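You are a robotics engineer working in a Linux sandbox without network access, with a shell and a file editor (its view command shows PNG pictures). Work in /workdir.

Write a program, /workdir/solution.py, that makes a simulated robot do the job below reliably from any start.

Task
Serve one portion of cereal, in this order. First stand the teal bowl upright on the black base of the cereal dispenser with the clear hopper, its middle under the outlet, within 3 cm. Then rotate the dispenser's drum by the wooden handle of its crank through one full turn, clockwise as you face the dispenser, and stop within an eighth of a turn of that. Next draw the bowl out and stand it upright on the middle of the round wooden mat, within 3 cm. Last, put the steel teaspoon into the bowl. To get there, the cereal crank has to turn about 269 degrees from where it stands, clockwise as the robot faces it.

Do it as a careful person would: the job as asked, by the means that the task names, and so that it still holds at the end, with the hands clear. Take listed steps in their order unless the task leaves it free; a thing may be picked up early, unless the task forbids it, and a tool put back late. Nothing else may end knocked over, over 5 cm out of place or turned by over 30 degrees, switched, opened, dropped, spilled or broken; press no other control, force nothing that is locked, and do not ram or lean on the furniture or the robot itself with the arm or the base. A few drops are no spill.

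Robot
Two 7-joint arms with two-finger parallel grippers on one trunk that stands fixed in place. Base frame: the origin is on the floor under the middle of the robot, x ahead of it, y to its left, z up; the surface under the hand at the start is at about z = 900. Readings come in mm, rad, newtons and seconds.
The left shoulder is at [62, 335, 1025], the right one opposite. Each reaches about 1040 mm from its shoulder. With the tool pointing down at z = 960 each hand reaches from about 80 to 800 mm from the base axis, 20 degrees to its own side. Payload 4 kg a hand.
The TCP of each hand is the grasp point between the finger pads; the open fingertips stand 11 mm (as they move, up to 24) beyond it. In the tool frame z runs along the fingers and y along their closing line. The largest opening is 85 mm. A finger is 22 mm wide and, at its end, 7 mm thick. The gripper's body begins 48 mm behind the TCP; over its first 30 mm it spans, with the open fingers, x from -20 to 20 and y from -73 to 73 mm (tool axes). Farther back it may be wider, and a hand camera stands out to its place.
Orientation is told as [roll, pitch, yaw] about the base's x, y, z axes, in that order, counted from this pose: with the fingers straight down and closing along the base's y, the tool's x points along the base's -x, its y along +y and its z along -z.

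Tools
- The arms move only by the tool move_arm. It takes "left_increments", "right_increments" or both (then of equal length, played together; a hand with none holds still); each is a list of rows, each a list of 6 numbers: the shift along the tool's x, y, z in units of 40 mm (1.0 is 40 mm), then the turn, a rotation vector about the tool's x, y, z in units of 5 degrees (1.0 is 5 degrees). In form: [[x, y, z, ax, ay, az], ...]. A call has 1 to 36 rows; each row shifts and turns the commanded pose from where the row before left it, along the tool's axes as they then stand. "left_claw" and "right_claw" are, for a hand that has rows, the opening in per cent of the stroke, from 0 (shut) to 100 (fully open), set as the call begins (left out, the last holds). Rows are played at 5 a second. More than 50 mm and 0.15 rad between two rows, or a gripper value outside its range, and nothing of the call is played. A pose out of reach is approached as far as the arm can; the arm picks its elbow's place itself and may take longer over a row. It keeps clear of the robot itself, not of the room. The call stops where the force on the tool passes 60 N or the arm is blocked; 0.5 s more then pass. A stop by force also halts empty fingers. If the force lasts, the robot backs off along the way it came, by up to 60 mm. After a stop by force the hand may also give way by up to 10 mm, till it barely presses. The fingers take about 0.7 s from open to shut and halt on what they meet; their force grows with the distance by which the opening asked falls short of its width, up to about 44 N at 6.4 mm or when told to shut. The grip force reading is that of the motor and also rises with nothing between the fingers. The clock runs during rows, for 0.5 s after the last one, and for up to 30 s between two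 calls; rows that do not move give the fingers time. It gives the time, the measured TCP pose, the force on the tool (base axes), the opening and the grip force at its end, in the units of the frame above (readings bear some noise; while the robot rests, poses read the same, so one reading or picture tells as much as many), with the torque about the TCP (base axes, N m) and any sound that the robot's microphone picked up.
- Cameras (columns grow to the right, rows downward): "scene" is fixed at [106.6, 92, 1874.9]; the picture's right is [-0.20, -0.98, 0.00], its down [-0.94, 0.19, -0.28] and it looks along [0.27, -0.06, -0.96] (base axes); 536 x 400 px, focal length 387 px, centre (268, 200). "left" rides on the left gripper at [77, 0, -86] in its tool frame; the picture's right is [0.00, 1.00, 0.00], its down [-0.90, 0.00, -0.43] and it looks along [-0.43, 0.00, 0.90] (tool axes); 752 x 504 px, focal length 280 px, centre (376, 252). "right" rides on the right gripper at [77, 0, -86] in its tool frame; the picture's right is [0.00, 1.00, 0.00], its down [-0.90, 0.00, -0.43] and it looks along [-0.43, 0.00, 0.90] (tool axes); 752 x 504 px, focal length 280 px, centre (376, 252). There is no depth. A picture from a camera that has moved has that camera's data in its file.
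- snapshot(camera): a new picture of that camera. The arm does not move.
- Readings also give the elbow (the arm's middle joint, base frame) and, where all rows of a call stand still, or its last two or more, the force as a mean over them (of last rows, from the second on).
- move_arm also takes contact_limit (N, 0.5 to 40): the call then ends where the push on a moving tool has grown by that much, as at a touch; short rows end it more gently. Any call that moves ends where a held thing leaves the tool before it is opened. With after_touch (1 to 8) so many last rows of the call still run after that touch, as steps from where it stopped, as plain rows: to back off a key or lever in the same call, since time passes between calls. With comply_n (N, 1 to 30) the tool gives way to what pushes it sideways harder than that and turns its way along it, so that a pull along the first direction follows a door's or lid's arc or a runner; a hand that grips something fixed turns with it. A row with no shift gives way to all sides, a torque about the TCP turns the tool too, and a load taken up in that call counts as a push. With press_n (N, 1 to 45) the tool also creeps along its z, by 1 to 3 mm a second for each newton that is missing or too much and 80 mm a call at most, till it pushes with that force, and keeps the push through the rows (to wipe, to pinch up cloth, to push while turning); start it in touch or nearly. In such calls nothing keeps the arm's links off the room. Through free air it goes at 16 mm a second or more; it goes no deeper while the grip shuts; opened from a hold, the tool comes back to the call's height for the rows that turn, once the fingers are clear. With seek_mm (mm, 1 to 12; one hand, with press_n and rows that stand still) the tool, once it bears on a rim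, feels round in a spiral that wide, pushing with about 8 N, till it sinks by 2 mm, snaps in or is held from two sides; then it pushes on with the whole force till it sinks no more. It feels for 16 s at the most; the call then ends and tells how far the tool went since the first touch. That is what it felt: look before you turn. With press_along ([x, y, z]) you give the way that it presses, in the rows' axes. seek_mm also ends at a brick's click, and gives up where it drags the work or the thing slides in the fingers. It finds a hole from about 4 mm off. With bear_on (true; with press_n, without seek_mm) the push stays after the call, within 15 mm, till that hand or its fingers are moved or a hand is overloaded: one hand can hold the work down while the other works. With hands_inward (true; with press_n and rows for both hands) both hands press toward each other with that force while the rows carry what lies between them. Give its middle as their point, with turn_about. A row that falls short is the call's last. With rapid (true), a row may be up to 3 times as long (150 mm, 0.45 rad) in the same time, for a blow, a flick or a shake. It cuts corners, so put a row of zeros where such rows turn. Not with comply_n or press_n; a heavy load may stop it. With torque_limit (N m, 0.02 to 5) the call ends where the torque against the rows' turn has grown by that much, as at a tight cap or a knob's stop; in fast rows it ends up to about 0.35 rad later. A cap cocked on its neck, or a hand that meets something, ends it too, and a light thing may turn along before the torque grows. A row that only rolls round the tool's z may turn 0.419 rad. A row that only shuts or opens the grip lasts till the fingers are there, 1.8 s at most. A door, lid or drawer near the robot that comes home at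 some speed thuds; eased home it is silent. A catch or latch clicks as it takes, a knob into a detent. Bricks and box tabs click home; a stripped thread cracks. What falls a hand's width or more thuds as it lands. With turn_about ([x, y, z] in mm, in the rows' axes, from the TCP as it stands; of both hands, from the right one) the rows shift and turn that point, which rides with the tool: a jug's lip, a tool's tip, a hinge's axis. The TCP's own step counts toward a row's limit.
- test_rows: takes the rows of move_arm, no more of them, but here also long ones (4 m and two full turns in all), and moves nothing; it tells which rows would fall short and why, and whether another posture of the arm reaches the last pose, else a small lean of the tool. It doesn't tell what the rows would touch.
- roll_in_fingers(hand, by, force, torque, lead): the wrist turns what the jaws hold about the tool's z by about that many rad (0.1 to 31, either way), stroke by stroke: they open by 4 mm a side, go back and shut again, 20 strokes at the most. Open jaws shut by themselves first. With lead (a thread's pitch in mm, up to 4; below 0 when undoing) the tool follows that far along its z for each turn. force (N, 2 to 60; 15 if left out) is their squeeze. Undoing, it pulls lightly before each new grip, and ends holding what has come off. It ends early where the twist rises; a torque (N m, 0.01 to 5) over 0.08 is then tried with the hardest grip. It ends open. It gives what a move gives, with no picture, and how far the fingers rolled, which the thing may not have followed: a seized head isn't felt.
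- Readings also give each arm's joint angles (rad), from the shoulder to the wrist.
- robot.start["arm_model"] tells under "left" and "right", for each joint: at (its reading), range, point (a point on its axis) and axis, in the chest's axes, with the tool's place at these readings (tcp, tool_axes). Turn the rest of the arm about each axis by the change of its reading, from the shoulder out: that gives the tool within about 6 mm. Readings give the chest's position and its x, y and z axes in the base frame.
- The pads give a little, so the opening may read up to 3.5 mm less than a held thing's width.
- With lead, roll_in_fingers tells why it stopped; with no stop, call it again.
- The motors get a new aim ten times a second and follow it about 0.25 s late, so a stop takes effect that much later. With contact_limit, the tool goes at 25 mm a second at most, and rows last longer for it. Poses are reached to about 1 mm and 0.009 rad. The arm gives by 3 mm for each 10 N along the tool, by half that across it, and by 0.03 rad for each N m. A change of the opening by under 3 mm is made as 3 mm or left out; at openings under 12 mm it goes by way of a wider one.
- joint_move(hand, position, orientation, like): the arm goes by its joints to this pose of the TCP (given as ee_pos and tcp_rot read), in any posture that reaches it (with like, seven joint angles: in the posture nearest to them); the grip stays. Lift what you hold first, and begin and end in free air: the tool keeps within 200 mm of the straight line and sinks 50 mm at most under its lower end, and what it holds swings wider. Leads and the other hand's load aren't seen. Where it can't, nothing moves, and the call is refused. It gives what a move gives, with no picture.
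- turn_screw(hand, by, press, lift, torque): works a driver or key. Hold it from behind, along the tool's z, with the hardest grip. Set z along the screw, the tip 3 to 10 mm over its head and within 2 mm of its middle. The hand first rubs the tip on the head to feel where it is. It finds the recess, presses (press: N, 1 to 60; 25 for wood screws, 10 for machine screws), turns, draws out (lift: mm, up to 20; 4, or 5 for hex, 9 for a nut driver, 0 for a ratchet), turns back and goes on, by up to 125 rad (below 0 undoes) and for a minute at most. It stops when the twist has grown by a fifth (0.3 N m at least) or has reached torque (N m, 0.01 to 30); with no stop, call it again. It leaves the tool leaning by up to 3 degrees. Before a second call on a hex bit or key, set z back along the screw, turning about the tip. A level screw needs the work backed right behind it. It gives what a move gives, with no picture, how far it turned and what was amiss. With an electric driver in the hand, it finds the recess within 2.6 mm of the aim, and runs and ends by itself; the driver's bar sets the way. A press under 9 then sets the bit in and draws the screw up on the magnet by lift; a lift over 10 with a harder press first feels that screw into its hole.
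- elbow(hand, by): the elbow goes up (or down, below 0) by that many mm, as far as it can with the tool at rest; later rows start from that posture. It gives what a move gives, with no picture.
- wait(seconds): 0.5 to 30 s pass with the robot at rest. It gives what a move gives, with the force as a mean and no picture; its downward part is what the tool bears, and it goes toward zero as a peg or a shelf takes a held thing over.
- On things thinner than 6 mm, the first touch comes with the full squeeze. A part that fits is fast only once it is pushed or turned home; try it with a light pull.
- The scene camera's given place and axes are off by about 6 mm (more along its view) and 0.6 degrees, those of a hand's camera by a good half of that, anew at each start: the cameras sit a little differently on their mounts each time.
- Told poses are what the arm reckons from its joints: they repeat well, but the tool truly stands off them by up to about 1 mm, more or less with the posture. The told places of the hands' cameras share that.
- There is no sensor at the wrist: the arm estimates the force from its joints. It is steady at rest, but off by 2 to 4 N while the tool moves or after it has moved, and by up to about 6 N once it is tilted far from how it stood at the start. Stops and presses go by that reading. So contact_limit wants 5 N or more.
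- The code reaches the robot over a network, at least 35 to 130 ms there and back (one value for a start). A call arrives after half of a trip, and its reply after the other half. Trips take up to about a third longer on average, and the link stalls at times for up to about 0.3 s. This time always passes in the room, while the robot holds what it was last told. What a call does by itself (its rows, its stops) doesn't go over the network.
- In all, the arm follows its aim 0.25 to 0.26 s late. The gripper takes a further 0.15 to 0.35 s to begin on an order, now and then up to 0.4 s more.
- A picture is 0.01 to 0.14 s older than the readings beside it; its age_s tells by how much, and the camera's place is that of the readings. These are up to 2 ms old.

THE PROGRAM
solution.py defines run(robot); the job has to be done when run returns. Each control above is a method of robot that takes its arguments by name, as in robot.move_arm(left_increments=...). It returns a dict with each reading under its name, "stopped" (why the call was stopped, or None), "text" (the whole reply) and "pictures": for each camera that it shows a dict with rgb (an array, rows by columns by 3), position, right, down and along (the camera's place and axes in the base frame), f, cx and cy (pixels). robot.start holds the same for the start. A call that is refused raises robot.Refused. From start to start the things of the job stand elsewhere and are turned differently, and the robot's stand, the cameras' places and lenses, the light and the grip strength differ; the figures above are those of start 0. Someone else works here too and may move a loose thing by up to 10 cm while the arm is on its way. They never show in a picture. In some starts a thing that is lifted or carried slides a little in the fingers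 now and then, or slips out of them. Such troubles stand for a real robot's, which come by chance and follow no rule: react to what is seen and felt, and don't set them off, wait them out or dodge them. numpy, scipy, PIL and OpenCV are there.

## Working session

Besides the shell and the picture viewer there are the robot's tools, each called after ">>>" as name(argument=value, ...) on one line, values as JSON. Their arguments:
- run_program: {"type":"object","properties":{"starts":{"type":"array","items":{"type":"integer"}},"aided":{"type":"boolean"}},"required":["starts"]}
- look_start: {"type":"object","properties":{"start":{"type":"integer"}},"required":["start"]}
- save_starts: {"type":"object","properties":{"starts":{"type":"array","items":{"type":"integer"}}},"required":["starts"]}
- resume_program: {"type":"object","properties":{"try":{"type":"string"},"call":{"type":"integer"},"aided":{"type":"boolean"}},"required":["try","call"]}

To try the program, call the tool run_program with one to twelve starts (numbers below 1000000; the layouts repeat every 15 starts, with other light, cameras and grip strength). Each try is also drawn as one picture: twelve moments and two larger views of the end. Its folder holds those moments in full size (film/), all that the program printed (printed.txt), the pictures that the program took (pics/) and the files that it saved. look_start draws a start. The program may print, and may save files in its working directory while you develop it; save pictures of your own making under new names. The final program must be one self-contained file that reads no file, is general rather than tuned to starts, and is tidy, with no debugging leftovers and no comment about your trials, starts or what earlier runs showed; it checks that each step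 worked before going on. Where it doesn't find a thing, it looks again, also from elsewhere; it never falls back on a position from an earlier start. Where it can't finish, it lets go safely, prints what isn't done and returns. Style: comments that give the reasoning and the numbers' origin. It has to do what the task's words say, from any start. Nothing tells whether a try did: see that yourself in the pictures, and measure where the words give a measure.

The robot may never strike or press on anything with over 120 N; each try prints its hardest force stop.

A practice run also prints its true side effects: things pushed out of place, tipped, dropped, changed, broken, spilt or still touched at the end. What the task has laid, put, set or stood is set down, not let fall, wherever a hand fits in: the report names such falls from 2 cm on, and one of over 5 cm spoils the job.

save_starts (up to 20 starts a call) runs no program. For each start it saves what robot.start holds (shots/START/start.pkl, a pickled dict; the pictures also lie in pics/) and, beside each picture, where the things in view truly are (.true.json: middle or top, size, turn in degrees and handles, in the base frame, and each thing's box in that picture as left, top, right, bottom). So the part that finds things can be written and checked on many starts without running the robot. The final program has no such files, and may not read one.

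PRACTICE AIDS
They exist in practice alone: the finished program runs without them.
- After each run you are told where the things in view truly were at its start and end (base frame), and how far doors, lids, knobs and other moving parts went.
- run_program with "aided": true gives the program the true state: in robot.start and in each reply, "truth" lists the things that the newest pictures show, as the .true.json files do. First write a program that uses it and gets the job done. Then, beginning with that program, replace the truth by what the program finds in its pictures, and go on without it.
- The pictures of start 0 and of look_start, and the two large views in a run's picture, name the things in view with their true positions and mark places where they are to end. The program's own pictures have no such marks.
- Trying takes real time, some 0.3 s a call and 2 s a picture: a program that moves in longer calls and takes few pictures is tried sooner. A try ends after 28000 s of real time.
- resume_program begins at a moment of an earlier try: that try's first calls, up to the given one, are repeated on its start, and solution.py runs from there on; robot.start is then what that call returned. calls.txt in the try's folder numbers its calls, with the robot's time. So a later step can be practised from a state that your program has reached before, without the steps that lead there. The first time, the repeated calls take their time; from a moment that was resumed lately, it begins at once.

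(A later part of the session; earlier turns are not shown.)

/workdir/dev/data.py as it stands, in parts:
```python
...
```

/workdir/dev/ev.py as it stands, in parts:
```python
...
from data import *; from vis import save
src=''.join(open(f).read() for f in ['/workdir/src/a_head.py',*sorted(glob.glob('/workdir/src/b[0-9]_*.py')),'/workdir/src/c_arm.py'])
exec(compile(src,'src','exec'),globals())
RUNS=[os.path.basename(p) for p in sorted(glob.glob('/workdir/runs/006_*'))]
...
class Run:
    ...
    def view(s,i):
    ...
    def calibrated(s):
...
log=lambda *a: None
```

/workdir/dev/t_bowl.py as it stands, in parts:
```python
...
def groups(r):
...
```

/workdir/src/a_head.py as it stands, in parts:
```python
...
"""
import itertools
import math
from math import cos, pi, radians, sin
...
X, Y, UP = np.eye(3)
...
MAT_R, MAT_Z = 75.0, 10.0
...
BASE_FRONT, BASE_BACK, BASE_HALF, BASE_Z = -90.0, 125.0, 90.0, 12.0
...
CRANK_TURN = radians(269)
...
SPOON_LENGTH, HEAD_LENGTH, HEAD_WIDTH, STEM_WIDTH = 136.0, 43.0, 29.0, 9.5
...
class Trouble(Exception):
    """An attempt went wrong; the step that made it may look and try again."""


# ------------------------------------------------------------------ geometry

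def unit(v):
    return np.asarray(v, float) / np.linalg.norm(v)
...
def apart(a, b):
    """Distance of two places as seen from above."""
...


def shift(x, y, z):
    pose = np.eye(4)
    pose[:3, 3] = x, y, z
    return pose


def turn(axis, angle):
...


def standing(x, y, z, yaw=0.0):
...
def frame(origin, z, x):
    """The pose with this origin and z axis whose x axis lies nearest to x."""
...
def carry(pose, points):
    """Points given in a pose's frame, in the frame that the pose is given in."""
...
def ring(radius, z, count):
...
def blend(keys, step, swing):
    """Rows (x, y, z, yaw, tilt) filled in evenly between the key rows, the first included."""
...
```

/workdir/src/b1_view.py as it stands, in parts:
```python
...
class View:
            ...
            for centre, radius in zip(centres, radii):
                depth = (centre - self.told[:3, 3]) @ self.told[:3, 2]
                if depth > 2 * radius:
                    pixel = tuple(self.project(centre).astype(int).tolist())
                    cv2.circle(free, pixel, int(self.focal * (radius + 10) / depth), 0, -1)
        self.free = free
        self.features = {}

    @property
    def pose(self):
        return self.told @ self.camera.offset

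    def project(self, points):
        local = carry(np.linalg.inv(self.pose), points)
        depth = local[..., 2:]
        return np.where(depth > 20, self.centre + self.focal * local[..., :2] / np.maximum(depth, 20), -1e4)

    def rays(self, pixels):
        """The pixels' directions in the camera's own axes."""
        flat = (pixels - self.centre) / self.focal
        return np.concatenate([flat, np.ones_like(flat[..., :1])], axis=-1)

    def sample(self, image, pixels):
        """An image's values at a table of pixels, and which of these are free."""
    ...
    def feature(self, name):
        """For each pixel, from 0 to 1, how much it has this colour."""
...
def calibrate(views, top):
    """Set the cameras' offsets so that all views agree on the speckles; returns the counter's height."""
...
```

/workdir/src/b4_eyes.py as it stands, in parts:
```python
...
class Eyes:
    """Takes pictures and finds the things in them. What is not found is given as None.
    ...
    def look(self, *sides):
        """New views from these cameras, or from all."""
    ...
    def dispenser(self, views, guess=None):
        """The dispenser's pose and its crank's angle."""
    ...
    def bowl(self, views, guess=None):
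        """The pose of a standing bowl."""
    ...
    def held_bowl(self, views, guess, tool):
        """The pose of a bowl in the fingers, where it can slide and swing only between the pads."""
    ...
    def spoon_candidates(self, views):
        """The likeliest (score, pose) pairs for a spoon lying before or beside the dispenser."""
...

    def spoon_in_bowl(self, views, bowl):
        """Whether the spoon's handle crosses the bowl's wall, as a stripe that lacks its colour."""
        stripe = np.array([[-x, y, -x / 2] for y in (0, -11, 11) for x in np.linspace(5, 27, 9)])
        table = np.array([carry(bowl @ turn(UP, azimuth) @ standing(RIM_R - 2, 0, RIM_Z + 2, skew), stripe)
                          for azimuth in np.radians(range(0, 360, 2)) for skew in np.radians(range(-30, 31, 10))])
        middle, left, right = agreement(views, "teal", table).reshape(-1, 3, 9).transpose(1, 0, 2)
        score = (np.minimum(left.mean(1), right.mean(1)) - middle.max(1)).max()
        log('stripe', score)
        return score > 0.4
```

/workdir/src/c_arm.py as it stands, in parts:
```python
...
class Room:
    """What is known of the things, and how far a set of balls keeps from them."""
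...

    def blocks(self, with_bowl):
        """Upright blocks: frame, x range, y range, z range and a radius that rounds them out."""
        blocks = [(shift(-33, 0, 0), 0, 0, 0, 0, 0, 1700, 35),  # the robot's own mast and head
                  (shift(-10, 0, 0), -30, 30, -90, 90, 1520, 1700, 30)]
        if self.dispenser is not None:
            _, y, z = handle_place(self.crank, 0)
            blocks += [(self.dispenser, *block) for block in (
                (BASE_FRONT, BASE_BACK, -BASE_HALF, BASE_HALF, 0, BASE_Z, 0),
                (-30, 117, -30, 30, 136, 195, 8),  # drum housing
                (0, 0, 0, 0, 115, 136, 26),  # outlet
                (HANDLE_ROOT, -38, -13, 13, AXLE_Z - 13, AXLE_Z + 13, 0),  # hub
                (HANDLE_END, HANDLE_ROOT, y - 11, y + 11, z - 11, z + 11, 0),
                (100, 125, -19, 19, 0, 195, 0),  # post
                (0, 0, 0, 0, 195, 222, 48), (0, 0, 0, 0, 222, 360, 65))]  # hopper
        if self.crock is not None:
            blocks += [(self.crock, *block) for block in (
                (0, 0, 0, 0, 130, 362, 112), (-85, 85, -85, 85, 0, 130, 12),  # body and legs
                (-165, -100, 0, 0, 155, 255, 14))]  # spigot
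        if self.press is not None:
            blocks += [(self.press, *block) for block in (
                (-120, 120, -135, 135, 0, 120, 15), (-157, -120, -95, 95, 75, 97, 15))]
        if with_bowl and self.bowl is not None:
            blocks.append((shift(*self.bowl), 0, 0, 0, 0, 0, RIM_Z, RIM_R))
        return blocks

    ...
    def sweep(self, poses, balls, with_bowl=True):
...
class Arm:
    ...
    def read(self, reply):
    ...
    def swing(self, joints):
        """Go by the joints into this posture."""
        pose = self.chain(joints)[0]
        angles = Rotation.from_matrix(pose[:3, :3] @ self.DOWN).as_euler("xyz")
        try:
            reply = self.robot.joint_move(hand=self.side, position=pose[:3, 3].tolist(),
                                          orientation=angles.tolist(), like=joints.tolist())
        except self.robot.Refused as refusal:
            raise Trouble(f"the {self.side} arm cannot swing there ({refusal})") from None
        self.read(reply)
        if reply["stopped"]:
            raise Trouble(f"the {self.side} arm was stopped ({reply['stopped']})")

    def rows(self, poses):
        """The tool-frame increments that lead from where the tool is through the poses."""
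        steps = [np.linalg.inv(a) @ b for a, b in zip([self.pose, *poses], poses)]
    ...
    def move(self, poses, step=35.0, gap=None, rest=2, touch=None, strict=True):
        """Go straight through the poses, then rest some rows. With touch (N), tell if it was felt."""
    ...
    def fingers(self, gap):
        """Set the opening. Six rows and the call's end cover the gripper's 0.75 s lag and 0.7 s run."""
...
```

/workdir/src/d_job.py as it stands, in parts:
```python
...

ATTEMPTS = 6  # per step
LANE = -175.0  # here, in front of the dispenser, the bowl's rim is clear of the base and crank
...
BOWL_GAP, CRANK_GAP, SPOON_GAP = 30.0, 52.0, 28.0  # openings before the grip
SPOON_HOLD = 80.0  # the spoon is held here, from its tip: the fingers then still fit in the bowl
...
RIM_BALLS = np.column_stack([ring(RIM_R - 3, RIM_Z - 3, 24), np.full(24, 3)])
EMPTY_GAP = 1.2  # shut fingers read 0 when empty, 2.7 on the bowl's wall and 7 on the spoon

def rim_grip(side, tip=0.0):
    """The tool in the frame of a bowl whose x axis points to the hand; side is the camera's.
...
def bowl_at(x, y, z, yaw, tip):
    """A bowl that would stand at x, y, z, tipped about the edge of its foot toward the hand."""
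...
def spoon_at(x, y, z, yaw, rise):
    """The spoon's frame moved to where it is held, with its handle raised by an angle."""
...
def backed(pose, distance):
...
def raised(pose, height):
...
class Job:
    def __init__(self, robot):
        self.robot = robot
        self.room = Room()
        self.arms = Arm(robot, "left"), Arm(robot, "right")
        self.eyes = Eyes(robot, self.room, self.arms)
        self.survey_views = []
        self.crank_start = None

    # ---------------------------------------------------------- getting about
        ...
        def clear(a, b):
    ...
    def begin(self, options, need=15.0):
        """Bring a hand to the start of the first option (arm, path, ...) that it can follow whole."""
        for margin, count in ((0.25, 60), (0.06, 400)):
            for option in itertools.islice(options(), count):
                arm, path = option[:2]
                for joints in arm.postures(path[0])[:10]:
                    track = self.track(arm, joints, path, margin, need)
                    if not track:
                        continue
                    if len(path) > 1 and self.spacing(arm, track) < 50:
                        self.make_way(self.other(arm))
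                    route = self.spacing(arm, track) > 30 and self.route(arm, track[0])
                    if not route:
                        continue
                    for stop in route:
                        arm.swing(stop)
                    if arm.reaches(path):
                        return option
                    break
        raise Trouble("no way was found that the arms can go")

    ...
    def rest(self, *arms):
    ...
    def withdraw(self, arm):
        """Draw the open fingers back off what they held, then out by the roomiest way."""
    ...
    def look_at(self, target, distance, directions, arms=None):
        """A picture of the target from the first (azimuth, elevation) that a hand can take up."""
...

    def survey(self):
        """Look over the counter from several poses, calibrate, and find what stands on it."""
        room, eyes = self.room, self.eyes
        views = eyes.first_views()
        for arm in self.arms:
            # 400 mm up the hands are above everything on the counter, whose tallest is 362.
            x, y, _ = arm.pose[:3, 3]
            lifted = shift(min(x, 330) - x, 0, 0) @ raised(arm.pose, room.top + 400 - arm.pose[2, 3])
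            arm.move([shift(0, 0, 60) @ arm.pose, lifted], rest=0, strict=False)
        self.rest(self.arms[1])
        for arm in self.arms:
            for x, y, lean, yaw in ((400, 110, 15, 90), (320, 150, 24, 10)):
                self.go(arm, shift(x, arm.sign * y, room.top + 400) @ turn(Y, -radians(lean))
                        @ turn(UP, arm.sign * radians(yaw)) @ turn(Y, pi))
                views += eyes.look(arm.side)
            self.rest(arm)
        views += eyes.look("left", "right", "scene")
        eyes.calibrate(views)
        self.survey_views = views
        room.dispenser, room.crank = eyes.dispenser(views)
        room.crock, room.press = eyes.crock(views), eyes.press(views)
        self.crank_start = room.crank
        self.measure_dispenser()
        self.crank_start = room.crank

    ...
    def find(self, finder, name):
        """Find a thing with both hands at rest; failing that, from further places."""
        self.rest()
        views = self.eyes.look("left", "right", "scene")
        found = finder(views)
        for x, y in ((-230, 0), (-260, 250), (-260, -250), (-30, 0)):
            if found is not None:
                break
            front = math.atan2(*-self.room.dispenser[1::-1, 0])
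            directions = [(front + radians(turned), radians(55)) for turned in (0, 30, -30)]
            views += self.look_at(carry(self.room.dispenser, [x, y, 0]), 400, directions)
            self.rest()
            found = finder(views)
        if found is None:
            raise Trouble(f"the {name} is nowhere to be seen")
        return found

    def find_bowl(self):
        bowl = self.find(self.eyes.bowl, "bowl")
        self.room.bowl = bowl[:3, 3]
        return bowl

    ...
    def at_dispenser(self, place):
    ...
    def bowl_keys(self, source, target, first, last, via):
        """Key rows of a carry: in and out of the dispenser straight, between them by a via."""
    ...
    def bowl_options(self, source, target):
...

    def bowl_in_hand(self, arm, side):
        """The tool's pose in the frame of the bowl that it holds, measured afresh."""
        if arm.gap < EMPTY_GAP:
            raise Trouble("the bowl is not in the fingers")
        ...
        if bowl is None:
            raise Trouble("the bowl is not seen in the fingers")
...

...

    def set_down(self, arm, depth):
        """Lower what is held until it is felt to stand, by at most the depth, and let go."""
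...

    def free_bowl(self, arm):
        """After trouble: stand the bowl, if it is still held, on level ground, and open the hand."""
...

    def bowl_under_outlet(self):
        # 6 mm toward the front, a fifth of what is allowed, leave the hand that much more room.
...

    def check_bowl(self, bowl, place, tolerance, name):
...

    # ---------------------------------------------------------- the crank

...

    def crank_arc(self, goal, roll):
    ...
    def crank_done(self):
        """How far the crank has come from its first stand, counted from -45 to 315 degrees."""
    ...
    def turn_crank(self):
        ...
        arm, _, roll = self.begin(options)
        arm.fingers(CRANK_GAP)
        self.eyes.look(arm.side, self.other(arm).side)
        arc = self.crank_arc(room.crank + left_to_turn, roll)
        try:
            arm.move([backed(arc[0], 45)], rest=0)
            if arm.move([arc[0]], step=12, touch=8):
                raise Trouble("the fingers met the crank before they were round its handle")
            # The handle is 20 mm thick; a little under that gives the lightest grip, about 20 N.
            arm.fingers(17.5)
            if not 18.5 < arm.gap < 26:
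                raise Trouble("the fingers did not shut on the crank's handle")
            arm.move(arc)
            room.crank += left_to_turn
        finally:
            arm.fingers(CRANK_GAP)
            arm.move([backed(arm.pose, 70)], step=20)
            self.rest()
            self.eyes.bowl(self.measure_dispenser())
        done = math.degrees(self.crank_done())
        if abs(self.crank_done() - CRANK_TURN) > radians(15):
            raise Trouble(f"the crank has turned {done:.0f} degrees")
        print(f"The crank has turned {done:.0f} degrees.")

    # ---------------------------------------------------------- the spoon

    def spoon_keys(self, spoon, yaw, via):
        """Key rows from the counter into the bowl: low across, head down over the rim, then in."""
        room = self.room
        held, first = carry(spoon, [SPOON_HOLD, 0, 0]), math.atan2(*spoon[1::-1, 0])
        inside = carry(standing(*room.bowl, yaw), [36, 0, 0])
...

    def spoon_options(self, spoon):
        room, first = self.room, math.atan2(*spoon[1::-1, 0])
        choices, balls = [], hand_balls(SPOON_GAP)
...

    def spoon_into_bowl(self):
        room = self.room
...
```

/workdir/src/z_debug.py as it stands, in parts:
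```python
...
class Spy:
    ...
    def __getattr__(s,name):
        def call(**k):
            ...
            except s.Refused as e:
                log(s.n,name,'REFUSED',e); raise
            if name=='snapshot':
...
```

View /workdir/pics/m.png

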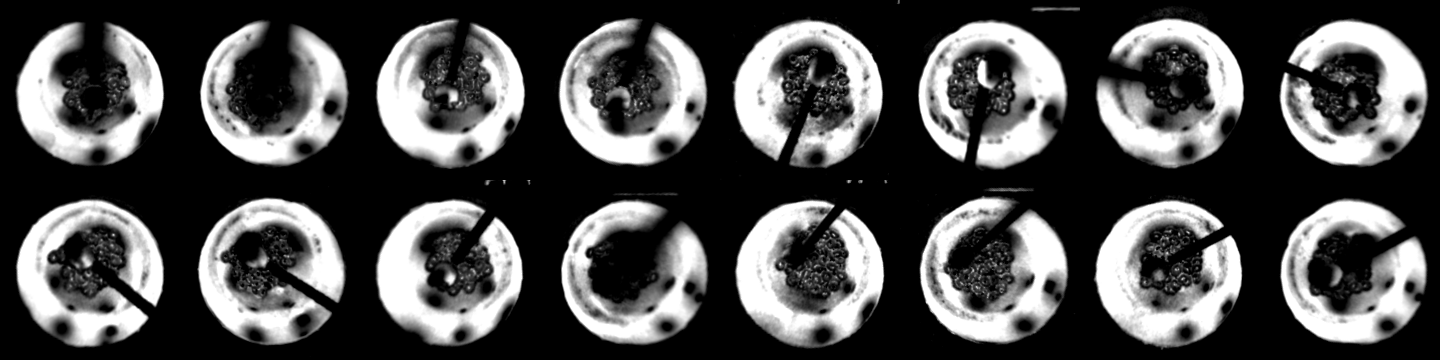

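```bash
cd /workdir && python - <<'E'
s=open('src/b4_eyes.py').read()
i=s.index("    def spoon_in_bowl")
s=s[:i]+'''    def spoon_in_bowl(self, view, bowl):
        """Whether the spoon's handle crosses the bowl's wall, as a line on which nothing is teal.

        The lamps' images on the wall are too small for that: 15 mm against the line's 30.
        """
        line = np.array([[-x, 0, -x / 2] for x in np.linspace(2, 32, 16)])
        table = np.array([carry(bowl @ turn(UP, azimuth) @ standing(RIM_R - 2, 0, RIM_Z + 2, skew), line)
                          for azimuth in np.radians(range(0, 360, 2)) for skew in np.radians(range(-30, 31, 10))])
        teal, free = view.sample(view.feature("teal"), view.project(table))
        log('stripe', np.where(free, teal, 1).max(1).min())
        return np.where(free, teal, 1).max(1).min() < 0.1


'''
open('src/b4_eyes.py','w').write(s)
E
cat > dev/t_x.py <<'E'
from ev import *
import ev
from t_bowl import groups
for n in RUNS:
    r=Run(n).calibrated(); E=Eyes(None,Room(),r.arms); o=[]
    def lg(*a):
        if a[0]=='stripe': o.append('%.2f'%a[1])
        if a[0]=='fit': ev.q=a
    ev.log=lg
    for w,ids in groups(r):
        if (w=='look_at' and 'spoon' in r.rows[ids[0]]['who']) or w=='check_mat':
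            o.append('|'+w[:4])
            for i in ids:
                v=r.view(i); b=v.T.get('cereal bowl')
                if not b: continue
                B=E.bowl([v],shift(*b['centre'][:2],910))
                if B is None: continue
                E.spoon_in_bowl(v,B)
                if w=='look_at': o.append(str((B[:3,3]-b['centre']+[0,0,29.5]).round().tolist()))
    print(n[-2:],*o)
E
cd dev; python t_x.py
```

```text
16 |chec 0.63 0.84 |look 0.00 [0.0, 1.0, -1.0] 0.00 [2.0, 1.0, -1.0]
17 |chec 0.78 0.86 |look 0.00 [-1.0, 0.0, 2.0] 0.00 [1.0, -1.0, 1.0]
18 |chec 0.46 0.81 |look 0.00 [1.0, -0.0, 1.0] 0.00 [2.0, -1.0, 0.0]
20 |chec 0.92 |look 0.00 [-1.0, 0.0, 0.0] 0.00 [3.0, 1.0, -2.0]
21 |chec 0.16 0.70 |look 0.00 [-1.0, 1.0, 1.0] 0.00 [-0.0, -0.0, -1.0]
22
23 |chec 0.54 0.87 |look 0.00 [0.0, 0.0, -2.0] 0.00 [2.0, 2.0, -2.0]
24 |chec 0.78 0.88 |look 0.00 [-1.0, 1.0, 1.0] 0.00 [-1.0, 0.0, 0.0]
25 |chec 0.89 0.71 |look 0.00 [0.0, -1.0, -1.0] 0.00 [2.0, 1.0, -3.0]
26
27
29
```

```bash
cd /workdir && sed -i 's/max(1).min() < 0.1$/max(1).min() < 0.05/' src/b4_eyes.py && cp src/d_job.py dev/d_job_old.py && python - <<'E'
s=open('src/d_job.py').read()
def rep(a,b,cnt=1):
    global s
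    assert s.count(a)>=1,a
    s=s.replace(a,b)
def between(a,b,new):
    global s
    i=s.index(a); j=s.index(b,i) if b else len(s)
    s=s[:i]+new+s[j:]
rep("ATTEMPTS = 6  # per step","ATTEMPTS = 10  # per step")
rep("EMPTY_GAP = 1.2  # shut fingers read 0 when empty, 2.7 on the bowl's wall and 7 on the spoon",
    "EMPTY_GAP = 1.2  # shut fingers read 0 when empty, 2.7 on the bowl's wall and 9.6 on the spoon")
rep('''        self.survey_views = []
        self.crank_start = None
''','''        self.attempt = 0  # how often the present step has failed
        self.overview = None  # views of the whole counter, as long as the spoon lies untouched
        self.empty_places = []  # where the spoon was sought in vain
        self.crank_start = None

    @property
    def aside(self):
        """0, 1 or -1, so that a new attempt looks from somewhere else."""
        return (0, 1, -1)[self.attempt % 3]
''')
rep('''                    if not route:
                        continue
                    for stop in route:
                        arm.swing(stop)
''','''                    if not (route and all(map(arm.swing, route))):
                        continue
''')
between("    def survey(self):","    def find_bowl(self):",'''    def look_over(self):
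        """Seven views of the whole counter: two from each hand over it, three with the hands at rest."""
        views = []
        self.rest(self.arms[1])
        for arm in self.arms:
            for x, y, lean, yaw in ((400, 110, 15, 90), (320, 150, 24, 10)):
                self.go(arm, shift(x, arm.sign * y + 60 * self.aside, self.room.top + 400)
                        @ turn(Y, -radians(lean)) @ turn(UP, arm.sign * radians(yaw)) @ turn(Y, pi))
                views += self.eyes.look(arm.side)
            self.rest(arm)
        return views + self.eyes.look()

    def survey(self):
        """Calibrate the cameras, and find the dispenser and its tall neighbours."""
        room, eyes = self.room, self.eyes
        for arm in self.arms:
            # 400 mm up the hands are above everything on the counter, whose tallest is 362.
            x, _, z = arm.pose[:3, 3]
            lifted = shift(min(x, 330) - x, 0, room.top + 400 - z) @ arm.pose
            arm.move([raised(arm.pose, 60), lifted], rest=0, strict=False)
        views = self.overview = self.look_over()
        room.top = calibrate(views, room.top)
        log('top', room.top)
        found = eyes.dispenser(views)
        if found is None:
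            raise Trouble("the dispenser is nowhere to be seen")
        room.dispenser, room.crank = found
        # Like the dispenser, its neighbours stand square to the wall.
        room.crock, room.press = (find(views, heading(room.dispenser)) for find in (eyes.crock, eyes.press))
        log('obstacles', *[None if p is None else carry(np.linalg.inv(room.dispenser), p[:3, 3]).round() for p in (room.crock, room.press)])
        if (room.crock is None or room.press is None) and self.attempt == 0:
            raise Trouble("not all of the dispenser's neighbours are seen")
        self.measure_dispenser()
        self.crank_start = room.crank

    def measure_dispenser(self):
        """Look at the dispenser from front left and front right; returns these views."""
        room, views = self.room, []
        for azimuths in ((35, 20, 50, 5), (5, 55, 20)):
            for arm in self.arms:
                directions = [(room.front - arm.sign * radians(azimuth), radians(elevation))
                              for elevation in (40, 50, 30) for azimuth in azimuths]
                views += self.look_at(carry(room.dispenser, [-60, 0, 80]), 320, directions, [arm])
                self.rest(arm)
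            found = self.eyes.dispenser(views, room.dispenser) or self.eyes.dispenser(views)
            if found:
                room.dispenser, room.crank = found
                log('dispenser', room.dispenser[:3, 3].round(1), np.degrees([heading(room.dispenser), room.crank]).round(1))
                return views
        raise Trouble("the dispenser is not to be seen")

    def find(self, finder, name):
        """Find a thing with both hands at rest; failing that, from further places."""
        self.rest()
        views = self.eyes.look()
        found = finder(views)
        for x, y in ((-260, 200), (-260, -150), (-100, 0)):
            if found is None:
                directions = [(self.room.front + radians(turned), radians(55)) for turned in (0, 30, -30)]
                views += self.look_at(carry(self.room.dispenser, [x, y + 50 * self.aside, 0]), 400, directions)
                self.rest()
                found = finder(views)
        if found is None:
            raise Trouble(f"the {name} is nowhere to be seen")
        return found

''')
rep("        front = math.atan2(*-self.room.dispenser[1::-1, 0])\n        under = self.at_dispenser(place)\n","        front, under = self.room.front, self.at_dispenser(place)\n")
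between("    def bowl_in_hand(self","    def set_down(",'''    def bowl_in_hand(self, arm, grip):
        """The tool's pose in the frame of the bowl that it holds, measured afresh where it can be."""
        if arm.gap < EMPTY_GAP:
            raise Trouble("the bowl has slipped out of the fingers")
        bowl = self.eyes.held_bowl(self.eyes.look(arm.side), arm.pose @ np.linalg.inv(grip), arm.pose)
        if bowl is None:
            return grip
        bowl = frame(bowl[:3, 3], bowl[:3, 2], arm.pose[:3, 3] - bowl[:3, 3])
        log('held', carry(bowl, [0, 0, 29.5]).round(1), math.degrees(math.acos(min(1, bowl[2, 2]))))
        return np.linalg.inv(bowl) @ arm.pose

    def grasp_bowl(self, arm, bowl, grip, yaw):
        """Shut the fingers on the rim; returns the bowl's pose as it was last seen."""
        def hand():
            return frame(bowl[:3, 3], bowl[:3, 2], carry(turn(UP, yaw), X)) @ grip

        arm.fingers(BOWL_GAP)
        # Someone may move the bowl while the hand comes, so it looks from afar and from close by.
        for close in (False, True):
            if close:
                arm.move([backed(hand(), 45)], step=25)
            bowl = self.eyes.bowl(self.eyes.look(arm.side), bowl)
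            if bowl is None or apart(bowl[:3, 3], self.room.bowl) > 15:
                raise Trouble("the bowl is not where it was seen")
        if arm.move([hand()], step=12, touch=10):
            raise Trouble("the fingers met something above the bowl's rim")
        arm.fingers(0)
        if arm.gap < EMPTY_GAP:
            raise Trouble("the fingers shut beside the bowl's rim")
        return bowl

    def move_bowl(self, target, target_moved):
        """Take the bowl by its rim and stand it at the target, unless it stands there already."""
        room, bowl = self.room, self.find_bowl()
        if apart(room.bowl, target) < 10:
            return
        arm, _, side, first, last, via = self.begin(self.bowl_options(room.bowl, target))
        try:
            bowl = self.grasp_bowl(arm, bowl, rim_grip(side, first[1]), first[0])
            keys, grip = self.bowl_keys(bowl[:3, 3], target, first, last, via), rim_grip(side)
            room.bowl = None
            arm.move([bowl_at(*keys[0]) @ grip], step=7)
            # The bowl may slide in the fingers, so it is measured before every leg.
            for index in range(1, len(keys)):
                grip = self.bowl_in_hand(arm, grip)
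                if index == len(keys) - 1 and target_moved():
                    raise Trouble("the bowl's place has been moved")
                arm.move([bowl_at(*key) @ grip for key in blend(keys[index - 1:index + 1], 18, 0.07)], step=19)
            grip = self.bowl_in_hand(arm, grip)
            arm.move([raised(bowl_at(*target, *last) @ grip, 6)], step=8)
            self.set_down(arm, 14)
            room.bowl = target
            # The open fingers follow the wall as the bowl tips back onto its foot.
            arm.move([standing(*target, last[0]) @ rim_grip(side, last[1])], step=6, rest=0)
        except Trouble:
            self.free_bowl(arm)
            raise
        finally:
            self.withdraw(arm)

''')
between("    def bowl_under_outlet(self):","    # ---------------------------------------------------------- the crank",'''    def check_bowl(self, views, place, name, failure=Trouble):
        """The pose of the bowl, which must stand upright at a place, well within the 30 mm allowed."""
        bowl = self.eyes.bowl(views)
        if bowl is None:
            bowl = self.find_bowl()
        self.room.bowl = bowl[:3, 3]
        off, tilt = apart(bowl[:3, 3], place), math.degrees(math.acos(min(1, bowl[2, 2])))
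        log('check', name, bowl[:3, 3].round(1), np.round(place, 1), round(off), round(tilt, 1))
        if off > 21 or tilt > 6:
            raise failure(f"the bowl stands {off:.0f} mm from {name} and leans {tilt:.0f} degrees")
        return bowl

    def bowl_under_outlet(self):
        room = self.room

        def moved():
            found = self.eyes.dispenser(self.eyes.look())
            return found is not None and apart(found[0][:3, 3], room.dispenser[:3, 3]) > 15

        if self.attempt:
            self.measure_dispenser()
        # 6 mm toward the front, a fifth of what is allowed, leave the hand that much more room.
        self.move_bowl(carry(room.dispenser, [-6, 0, BASE_Z]), moved)
        self.rest()
        self.check_bowl(self.measure_dispenser(), room.dispenser[:3, 3], "the outlet")

    def bowl_onto_mat(self):
        room = self.room

        def moved():
            mat = self.eyes.mat(self.eyes.look())
            return mat is not None and apart(mat, room.mat) > 15

        def merit(place):
            return min(room.sweep([raised(shift(*place), 11)], RIM_BALLS, False), 18) - 0.3 * apart(place, room.mat)

        if room.mat is None or apart(self.find_bowl()[:3, 3], room.mat) > MAT_R:
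            room.mat = self.find(self.eyes.mat, "mat")
        # The mat's middle, or up to 12 mm off it where the rim would come too near a neighbour.
        self.move_bowl(max((room.mat + offset for radius in (0, 6, 12) for offset in ring(radius, 0, 8)), key=merit), moved)
        self.rest()
        views = self.eyes.look()
        # Under the bowl the mat hardly shows; where it does show, the new measurement counts.
        mat = self.eyes.mat(views)
        room.mat = room.mat if mat is None else mat
        self.check_bowl(views, room.mat, "the mat's middle")

''')
between("        arm.fingers(CRANK_GAP)\n        self.eyes.look(arm.side, self","    # ---------------------------------------------------------- the spoon",'''        arm.fingers(CRANK_GAP)
        bowl = self.eyes.bowl(self.eyes.look())
        if bowl is not None and apart(bowl[:3, 3], room.bowl) > 25:
            raise Undone("the bowl has been moved from under the outlet")
        arc = self.crank_arc(room.crank + left_to_turn, roll)
        try:
            arm.move([backed(arc[0], 45)], rest=0)
            if arm.move([arc[0]], step=12, touch=8):
                raise Trouble("the fingers met the crank before they were round its handle")
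            # The handle is 20 mm thick; a little under that gives the lightest grip, about 20 N.
            arm.fingers(17.5)
            if not 18.5 < arm.gap < 26:
                raise Trouble("the fingers did not shut on the crank's handle")
            arm.move(arc)
            room.crank += left_to_turn
        finally:
            arm.fingers(CRANK_GAP)
            arm.move([backed(arm.pose, 70)], step=20)
            self.rest()
            self.measure_dispenser()
        # Half of the 45 degrees allowed are left for the error of two measured angles.
        if abs(self.crank_done() - CRANK_TURN) > radians(22):
            raise Trouble(f"the crank has turned {math.degrees(self.crank_done()):.0f} degrees")

''')
rep("held, first = carry(spoon, [SPOON_HOLD, 0, 0]), math.atan2(*spoon[1::-1, 0])","held, first = carry(spoon, [SPOON_HOLD, 0, 0]), heading(spoon)")
rep("room, first = self.room, math.atan2(*spoon[1::-1, 0])","room, first = self.room, heading(spoon)")
between("    def spoon_into_bowl(self):",None,'''    def find_spoon(self):
        """The spoon's likeliest pose; a place where it was sought in vain counts for less."""
        views, self.overview = self.overview or self.look_over(), None
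        candidates = [(score * 0.6 ** sum(apart(pose[:3, 3], place) < 30 for place in self.empty_places), pose)
                      for score, pose in self.eyes.spoon_candidates(views)]
        log('candidates', *[(round(score, 2), carry(pose, [74, 0, 0])[:2].round().tolist()) for score, pose in candidates[:3]])
        score, spoon = max(candidates, key=lambda candidate: candidate[0])
        # The spoon scores 0.8 to 1.5, chance patterns mostly under 0.7; a close look will tell.
        if score < 0.45:
            raise Trouble("the spoon is nowhere to be seen")
        return spoon

    def grasp_spoon(self, arm, planned, grip):
        """Shut the fingers on the handle; returns the spoon's pose as it was last seen."""
        spoon, views = planned, []
        arm.fingers(SPOON_GAP)
        for close in (False, True):
            if close:
                arm.move([raised(spoon @ shift(SPOON_HOLD, 0, 0) @ grip, 50)], step=25)
            views += self.eyes.look(arm.side)
            spoon = self.eyes.spoon(views, spoon)
            if spoon is None or apart(spoon[:3, 3], planned[:3, 3]) > 20:
                self.empty_places.append(planned[:3, 3])
                raise Trouble("the spoon is not where it was seen")
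        hand = spoon @ shift(SPOON_HOLD, 0, 0) @ grip
        arm.move([raised(hand, 9)], step=15)
        arm.move([raised(hand, -7)], step=1.5, rest=0, touch=5)
        log('touch', arm.pose[2, 3] - hand[2, 3])
        # The handle is only 2 to 3 mm thick, so the fingertips must stay down on the counter as they
        # shut. The arm's give turns 1.2 mm into about 4 N.
        arm.move([raised(arm.pose, -1.2)], rest=1)
        arm.fingers(0)
        if abs(arm.gap - STEM_WIDTH) > 4:
            raise Trouble("the fingers did not shut on the spoon's handle")
        return spoon

    def move_spoon(self):
        planned = self.find_spoon()
        arm, _, grip, yaw, via = self.begin(self.spoon_options(planned))
        passed = []

        def go(keys, step, swing, touch=None):
            poses = [spoon_at(*key) @ grip for key in blend(keys, step, swing)]
            passed.extend(poses)
            arm.move(poses, touch=touch)

        try:
            keys = self.spoon_keys(self.grasp_spoon(arm, planned, grip), yaw, via)
            go(keys[:2], 8, 0.1)
            go(keys[1:-3], 25, 0.12)
            bowl = self.eyes.bowl(self.eyes.look())
            if bowl is not None and apart(bowl[:3, 3], self.room.bowl) > 25:
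                raise Undone("the bowl has been moved from the mat")
            go(keys[-4:-1], 25, 0.12)
            go(keys[-2:], 4, 0.07, touch=6)
        except Trouble:
            if passed and arm.gap > EMPTY_GAP:  # still held: lay it back the way it came
                nearest = np.argmin([np.linalg.norm(pose - arm.pose) for pose in passed])
                arm.move(passed[nearest::-1], touch=10)
            raise
        finally:
            arm.fingers(20)
            self.withdraw(arm)

    def served(self):
        """Whether the spoon is seen in the bowl, which must still stand on the mat."""
        room = self.room
        self.rest()
        back = math.atan2(-room.bowl[1], -room.bowl[0]) + self.aside * radians(50)
        directions = [(back + radians(turned), radians(elevation))
                      for elevation in (70, 60, 50) for turned in (0, 30, -30)]
        views = self.look_at(room.bowl + 30 * UP, 280, directions)
        self.rest()
        return self.eyes.spoon_in_bowl(views[0], self.check_bowl(views, room.mat, "the mat's middle", Undone))

    def spoon_into_bowl(self):
        # A spoon that slipped out of the fingers may have come to lie in the bowl.
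        if self.attempt and self.served():
            return
        self.move_spoon()
        if not self.served():
            raise Trouble("the spoon is not seen in the bowl")


def run(robot):
    job = Job(robot)
    steps = (("look over the counter", job.survey),
             ("stand the bowl under the outlet", job.bowl_under_outlet),
             ("turn the crank", job.turn_crank),
             ("stand the bowl on the mat", job.bowl_onto_mat),
             ("put the spoon into the bowl", job.spoon_into_bowl))
    index, failures = 0, [0] * len(steps)
    while index < len(steps) and max(failures) < ATTEMPTS:
        name, step = steps[index]
        job.attempt = failures[index]
        log('STEP', name)
        try:
            step()
            index += 1
        except (Trouble, robot.Refused) as trouble:
            print(f"Trying to {name}: {trouble}.")
            log('TROUBLE', trouble)
            failures[index] += 1
            if isinstance(trouble, Undone):
                index -= 1
    # Every step lets go of what it holds, however it ends; here the hands only go clear.
    with contextlib.suppress(Trouble):
        job.rest()
    print("Done." if index == len(steps) else "Not done: " + "; ".join(name for name, _ in steps[index:]) + ".")
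''')
open('src/d_job.py','w').write(s)

s=open('src/a_head.py').read()
rep("import itertools\n","import contextlib\nimport itertools\n")
rep('''may look and try again."""
''','''may look and try again."""


class Undone(Trouble):
    """What the step before had brought about no longer holds, so that step comes again."""
''')
rep('''def shift(x, y, z):''','''def heading(pose):
    """Where a pose's x axis points, as seen from above."""
    return math.atan2(pose[1, 0], pose[0, 0])


def shift(x, y, z):''')
open('src/a_head.py','w').write(s)

s=open('src/c_arm.py').read()
rep('''    def blocks(self, with_bowl):''','''    @property
    def front(self):
        """The direction in which the dispenser faces."""
        return heading(self.dispenser) + pi

    def blocks(self, with_bowl):''')
rep('''"""Go by the joints into this posture."""''','''"""Go by the joints into this posture; False if the robot refuses to."""''')
rep('''        except self.robot.Refused as refusal:
            raise Trouble(f"the {self.side} arm cannot swing there ({refusal})") from None
''','''        except self.robot.Refused:
            return False
''')
rep('''            raise Trouble(f"the {self.side} arm was stopped ({reply['stopped']})")

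    def rows''','''            raise Trouble(f"the {self.side} arm was stopped ({reply['stopped']})")
        return True

    def rows''')
s=s.replace('''({reply['stopped']})")''','''({reply['stopped'].split(';')[0]})")''')
open('src/c_arm.py','w').write(s)
s=open('src/z_debug.py').read()
rep("log(s.n,name,'REFUSED',e); raise","log(s.n,name,'REFUSED',e,str(k)[:400]); raise")
open('src/z_debug.py','w').write(s)
E
cat > mk.sh <<'E'
#!/bin/bash
# usage: mk.sh dev|final
cd /workdir
F="src/a_head.py src/b1_view.py src/b2_fit.py src/b3_spoon.py src/b4_eyes.py src/c_arm.py src/d_job.py"
join() { python - "$@" <<'P'
import sys
print("\n\n\n".join(open(f).read().strip("\n") for f in sys.argv[1:]))
P
}
case $1 in
 dev) join $F src/z_debug.py > solution.py;;
 final) join $F | grep -v '^ *log(' > solution.py;;
esac
E
./mk.sh dev; python -m pyflakes solution.py 2>&1 | head; python -c "import solution"; wc -l solution.py
```

```text
python3.13: No module named pyflakes
1616 solution.py
```

```bash
cd /workdir && python - <<'E'
s=open('src/d_job.py').read()
def rep(a,b,cnt=1):
    global s
    assert s.count(a)>=1,a
    s=s.replace(a,b)
def between(a,b,new):
    global s
    i=s.index(a); j=s.index(b,i) if b else len(s)
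    s=s[:i]+new+s[j:]
rep('''        room, views = self.room, []
        for azimuths''','''        room, views = self.room, []
        self.rest()
        for azimuths''')
rep('''        self.rest()
        self.check_bowl(self.measure_dispenser()''','''        self.check_bowl(self.measure_dispenser()''')
rep('''            self.rest()
            self.measure_dispenser()
''','''            self.measure_dispenser()
''')
between("    def bowl_onto_mat(self):","    # ---------------------------------------------------------- the crank",'''    def mat_moved(self, views):
        """Measure the mat anew if it shows, which under the bowl it hardly does."""
        known, seen = self.room.mat, self.eyes.mat(views)
        self.room.mat = known if seen is None else seen
        return apart(self.room.mat, known) > 15

    def bowl_onto_mat(self):
        room = self.room

        def merit(place):
            free = room.sweep([raised(shift(*place), 11)], RIM_BALLS, False)
            return min(free, 18) - 0.3 * apart(place, room.mat)

        if room.mat is None or apart(self.find_bowl()[:3, 3], room.mat) > MAT_R:
            room.mat = self.find(self.eyes.mat, "mat")
        # The mat's middle, or up to 12 mm off it where the rim would come too near a neighbour.
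        target = max((room.mat + offset for radius in (0, 6, 12) for offset in ring(radius, 0, 8)), key=merit)
        self.move_bowl(target, lambda: self.mat_moved(self.eyes.look()))
        self.rest()
        views = self.eyes.look()
        self.mat_moved(views)
        self.check_bowl(views, room.mat, "the mat's middle")

''')
open('src/d_job.py','w').write(s)
E
./mk.sh dev; python - <<'E'
import ast,builtins
t=ast.parse(open('/workdir/solution.py').read())
names={n.id for n in ast.walk(t) if isinstance(n,ast.Name) and isinstance(n.ctx,ast.Load)}
defd={n.id for n in ast.walk(t) if isinstance(n,ast.Name) and not isinstance(n.ctx,ast.Load)}|{n.name for n in ast.walk(t) if isinstance(n,(ast.FunctionDef,ast.ClassDef,ast.ExceptHandler))}|{n.arg for n in ast.walk(t) if isinstance(n,ast.arg)}|{(a.asname or a.name) for n in ast.walk(t) if isinstance(n,(ast.Import,ast.ImportFrom)) for a in n.names}
print(names-defd-set(dir(builtins)))
E
```

```text
set()
```

>>> run_program(starts=[30,36,41,44], aided=true)

```text
start 30: the program ran to its end; ended at 310 s after 160 calls; force stops 0; side effects: none; picture: runs/008_start30/film.png
truly, at the start (base frame, mm): cereal bowl middle [310.0, 65.0, 930.0], turned 164.0 degrees; spot under the cereal dispenser top [609.0, 20.0, 912.0], turned -90.0 degrees; cereal crank middle [537.0, 1.0, 1063.0], turned to 91.2 degrees (shut 0.0, open 360.0); trivet middle [304.0, 263.0, 905.0], turned -12.0 degrees; teaspoon middle [372.0, -154.0, 903.0], turned -178.0 degrees; crock spigot middle [419.0, -300.0, 1128.0], turned to 0.0 degrees (shut 0.0, open 70.0); sandwich press switch middle [439.0, 270.0, 928.0], turned to -7.0 degrees (shut -7.0, open 7.0); sandwich press plate middle [553.0, 380.0, 993.0],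 turned to -0.0 degrees (shut 0.0, open 100.0); water crock middle [549.0, -300.0, 1078.0], turned -90.0 degrees; dish brush middle [289.0, -320.0, 920.0], turned 90.0 degrees; sandwich press middle [576.0, 380.0, 934.0], turned -90.0 degrees; cereal dispenser middle [627.0, 20.0, 1080.0], turned -90.0 degrees; sandwich press plug middle [788.0, 350.0, 1050.0], turned -90.0 degrees; measuring beaker middle [329.0, 580.0, 948.0], turned 90.0 degrees; water cupboard drawer middle [409.0, -178.0, 771.0], slid to 0.0 (shut 0.0, open 406.0)
truly, at the end (base frame, mm): cereal bowl middle [291.0, 259.0, 940.0], turned 162.0 degrees; spot under the cereal dispenser top [609.0, 21.0, 912.0], turned -90.0 degrees; cereal crank middle [537.0, 22.0, 1082.0], turned to 357.2 degrees (shut 0.0, open 360.0); trivet middle [304.0, 263.0, 905.0], turned -12.0 degrees; teaspoon middle [304.0, 284.0, 951.0], turned -115.0 degrees; crock spigot middle [419.0, -300.0, 1128.0], turned to 0.0 degrees (shut 0.0, open 70.0); water crock middle [549.0, -300.0, 1078.0], turned -90.0 degrees; dish brush middle [289.0, -320.0, 920.0], turned 90.0 degrees; sandwich press switch middle [439.0, 270.0, 928.0], turned to -7.0 degrees (shut -7.0, open 7.0); sandwich press plate middle [553.0, 380.0, 993.0], turned to -0.0 degrees (shut 0.0, open 100.0)
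truly, parts that move: cereal crank turns from 0 (shut) to 360 (open) degrees: 91.2 at the start, 90 to 357.2 on the way, 357.2 at the end; crock spigot turns from 0 (shut) to 70 (open) degrees: 0 at the start, 0 to 0 on the way, 0 at the end; sandwich press switch turns from -7 (shut) to 7 (open) degrees: -7 at the start, -7 to -7 on the way, -7 at the end; sandwich press plate turns from 0 (shut) to 100 (open) degrees: -0 at the start, -0 to -0 on the way, -0 at the end; water cupboard drawer slides from 0 (shut) to 406 (open) mm: 0 at the start, 0 to 0 on the way, 0 at the end; door-side garden louvre first slat turns from 0 (shut) to 76 (open) degrees: 35 at the start, 35 to 35 on the way, 35 at the end; snack cupboard drawer slides from 0 (shut) to 406 (open) mm: 0 at the start, 0 to 0 on the way, 0 at the end; door-side garden louvre crank turns from 0 (shut) to 300 (open) degrees: 140 at the start, 140 to 140 on the way, 140 at the end
Done.

start 36: the program ran to its end; ended at 368 s after 189 calls; force stops 0; side effects: none; picture: runs/008_start36/film.png
truly, at the start (base frame, mm): cereal bowl middle [576.0, 21.0, 930.0], turned -47.0 degrees; spot under the cereal dispenser top [783.0, -151.0, 912.0], turned -135.0 degrees; cereal crank middle [719.0, -113.0, 1063.0], turned to 91.2 degrees (shut 0.0, open 360.0); trivet middle [711.0, 136.0, 905.0], turned -39.0 degrees; teaspoon middle [517.0, -137.0, 903.0], turned 31.0 degrees; crock spigot middle [508.0, -226.0, 1128.0], turned to 0.0 degrees (shut 0.0, open 70.0); water crock middle [600.0, -317.0, 1078.0], turned -135.0 degrees; dish brush middle [316.0, -165.0, 920.0], turned 45.0 degrees; cereal dispenser middle [795.0, -163.0, 1080.0], turned -135.0 degrees
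truly, at the end (base frame, mm): cereal bowl middle [711.0, 137.0, 940.0], turned -78.0 degrees; spot under the cereal dispenser top [781.0, -175.0, 912.0], turned -126.0 degrees; cereal crank middle [725.0, -130.0, 1045.0], turned to 551.3 degrees (shut 0.0, open 360.0); trivet middle [711.0, 136.0, 905.0], turned -39.0 degrees; teaspoon middle [722.0, 158.0, 952.0], turned -123.0 degrees; crock spigot middle [508.0, -226.0, 1128.0], turned to 0.0 degrees (shut 0.0, open 70.0); water crock middle [600.0, -317.0, 1078.0], turned -135.0 degrees; dish brush middle [316.0, -165.0, 920.0], turned 45.0 degrees
truly, parts that move: cereal crank turns from 0 (shut) to 360 (open) degrees: 91.2 at the start, 88 to 551.3 on the way, 551.3 at the end; crock spigot turns from 0 (shut) to 70 (open) degrees: 0 at the start, 0 to 0 on the way, 0 at the end; left code dial turns from 0 (shut) to 300 (open) degrees: 0 at the start, 0 to 0 on the way, 0 at the end; sandwich press switch turns from -7 (shut) to 7 (open) degrees: -7 at the start, -7 to -7 on the way, -7 at the end; water cupboard drawer slides from 0 (shut) to 406 (open) mm: 0 at the start, 0 to 0 on the way, 0 at the end; sandwich press plate turns from 0 (shut) to 100 (open) degrees: -0 at the start, -0 to -0 on the way, -0 at the end; door-side garden louvre crank turns from 0 (shut) to 300 (open) degrees: 140 at the start, 140 to 140 on the way, 140 at the end; key box door turns from 0 (shut) to 110 (open) degrees: 0 at the start, 0 to 0 on the way, 0 at the end
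Trying to stand the bowl on the mat: the bowl is not where it was seen.
Done.

start 41: the program ran to its end; ended at 334 s after 166 calls; force stops 0; side effects: none; picture: runs/008_start41/film.png
truly, at the start (base frame, mm): cereal bowl middle [501.0, -120.0, 930.0], turned -93.0 degrees; spot under the cereal dispenser top [710.0, -158.0, 912.0], turned -90.0 degrees; cereal crank middle [638.0, -177.0, 1063.0], turned to 91.2 degrees (shut 0.0, open 360.0); trivet middle [421.0, 118.0, 905.0], turned -3.0 degrees; teaspoon middle [370.0, -180.0, 903.0], turned -89.0 degrees; crock spigot middle [569.0, -450.0, 1128.0], turned to 0.0 degrees (shut 0.0, open 70.0); dish brush middle [390.0, -498.0, 920.0], turned 90.0 degrees; water crock middle [699.0, -450.0, 1078.0], turned -90.0 degrees; sandwich press switch middle [589.0, 120.0, 928.0], turned to -7.0 degrees (shut -7.0, open 7.0); cereal dispenser middle [728.0, -158.0, 1080.0], turned -90.0 degrees; water cupboard drawer middle [559.0, -328.0, 771.0], slid to 0.0 (shut 0.0, open 406.0)
truly, at the end (base frame, mm): cereal bowl middle [421.0, 119.0, 940.0], turned -77.0 degrees; spot under the cereal dispenser top [710.0, -158.0, 912.0], turned -90.0 degrees; cereal crank middle [638.0, -156.0, 1082.0], turned to 355.1 degrees (shut 0.0, open 360.0); trivet middle [421.0, 118.0, 905.0], turned -4.0 degrees; teaspoon middle [418.0, 146.0, 950.0], turned -92.0 degrees; crock spigot middle [569.0, -450.0, 1128.0], turned to 0.0 degrees (shut 0.0, open 70.0); measuring beaker middle [430.0, 402.0, 948.0], turned 90.0 degrees; dish brush middle [390.0, -498.0, 920.0], turned 90.0 degrees
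truly, parts that move: cereal crank turns from 0 (shut) to 360 (open) degrees: 91.2 at the start, 91.1 to 355.1 on the way, 355.1 at the end; crock spigot turns from 0 (shut) to 70 (open) degrees: 0 at the start, 0 to 0 on the way, 0 at the end; sandwich press switch turns from -7 (shut) to 7 (open) degrees: -7 at the start, -7 to -7 on the way, -7 at the end; water cupboard drawer slides from 0 (shut) to 406 (open) mm: 0 at the start, 0 to 0 on the way, 0 at the end; sandwich press plate turns from 0 (shut) to 100 (open) degrees: -0 at the start, -0 to -0 on the way, -0 at the end; snack cupboard drawer slides from 0 (shut) to 406 (open) mm: 0 at the start, 0 to 0 on the way, 0 at the end; ice maker lid turns from 0 (shut) to 88 (open) degrees: -0 at the start, -0 to -0 on the way, -0 at the end; ice maker button slides from 0 (shut) to 4 (open) mm: -0 at the start, -0 to -0 on the way, -0 at the end
Done.

start 44: the program ran to its end; ended at 466 s after 209 calls; force stops 0; side effects: none; picture: runs/008_start44/film.png
truly, at the start (base frame, mm): cereal bowl middle [513.0, 53.0, 930.0], turned 83.0 degrees; spot under the cereal dispenser top [760.0, -53.0, 912.0], turned -90.0 degrees; cereal crank middle [688.0, -72.0, 1063.0], turned to 91.2 degrees (shut 0.0, open 360.0); trivet middle [510.0, 265.0, 905.0], turned -175.0 degrees; teaspoon middle [530.0, -407.0, 903.0], turned 107.0 degrees; crock spigot middle [619.0, -300.0, 1128.0], turned to 0.0 degrees (shut 0.0, open 70.0); dish brush middle [440.0, -393.0, 920.0], turned 90.0 degrees; sandwich press switch middle [639.0, 270.0, 928.0], turned to -7.0 degrees (shut -7.0, open 7.0)
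truly, at the end (base frame, mm): cereal bowl middle [495.0, 263.0, 940.0], turned 91.0 degrees; spot under the cereal dispenser top [760.0, -53.0, 912.0], turned -90.0 degrees; cereal crank middle [688.0, -52.0, 1082.0], turned to 357.2 degrees (shut 0.0, open 360.0); trivet middle [510.0, 265.0, 905.0], turned -175.0 degrees; teaspoon middle [518.0, 253.0, 951.0], turned 160.0 degrees; crock spigot middle [619.0, -300.0, 1128.0], turned to 0.0 degrees (shut 0.0, open 70.0); dish brush middle [440.0, -393.0, 920.0], turned 90.0 degrees
truly, parts that move: cereal crank turns from 0 (shut) to 360 (open) degrees: 91.2 at the start, 91.2 to 357.2 on the way, 357.2 at the end; crock spigot turns from 0 (shut) to 70 (open) degrees: 0 at the start, 0 to 0 on the way, 0 at the end; sandwich press switch turns from -7 (shut) to 7 (open) degrees: -7 at the start, -7 to -7 on the way, -7 at the end; sandwich press plate turns from 0 (shut) to 100 (open) degrees: -0 at the start, -0 to -0 on the way, -0 at the end; water cupboard drawer slides from 0 (shut) to 406 (open) mm: 0 at the start, 0 to 0 on the way, 0 at the end; snack cupboard drawer slides from 0 (shut) to 406 (open) mm: 0 at the start, 0 to 0 on the way, 0 at the end; door-side garden louvre crank turns from 0 (shut) to 300 (open) degrees: 140 at the start, 140 to 140 on the way, 140 at the end
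Trying to put the spoon into the bowl: the right arm was stopped (stopped in row 27 (right hand): the held thing left the tool).
Trying to put the spoon into the bowl: no way was found that the arms can go.
Trying to put the spoon into the bowl: no way was found that the arms can go.
Done.
```

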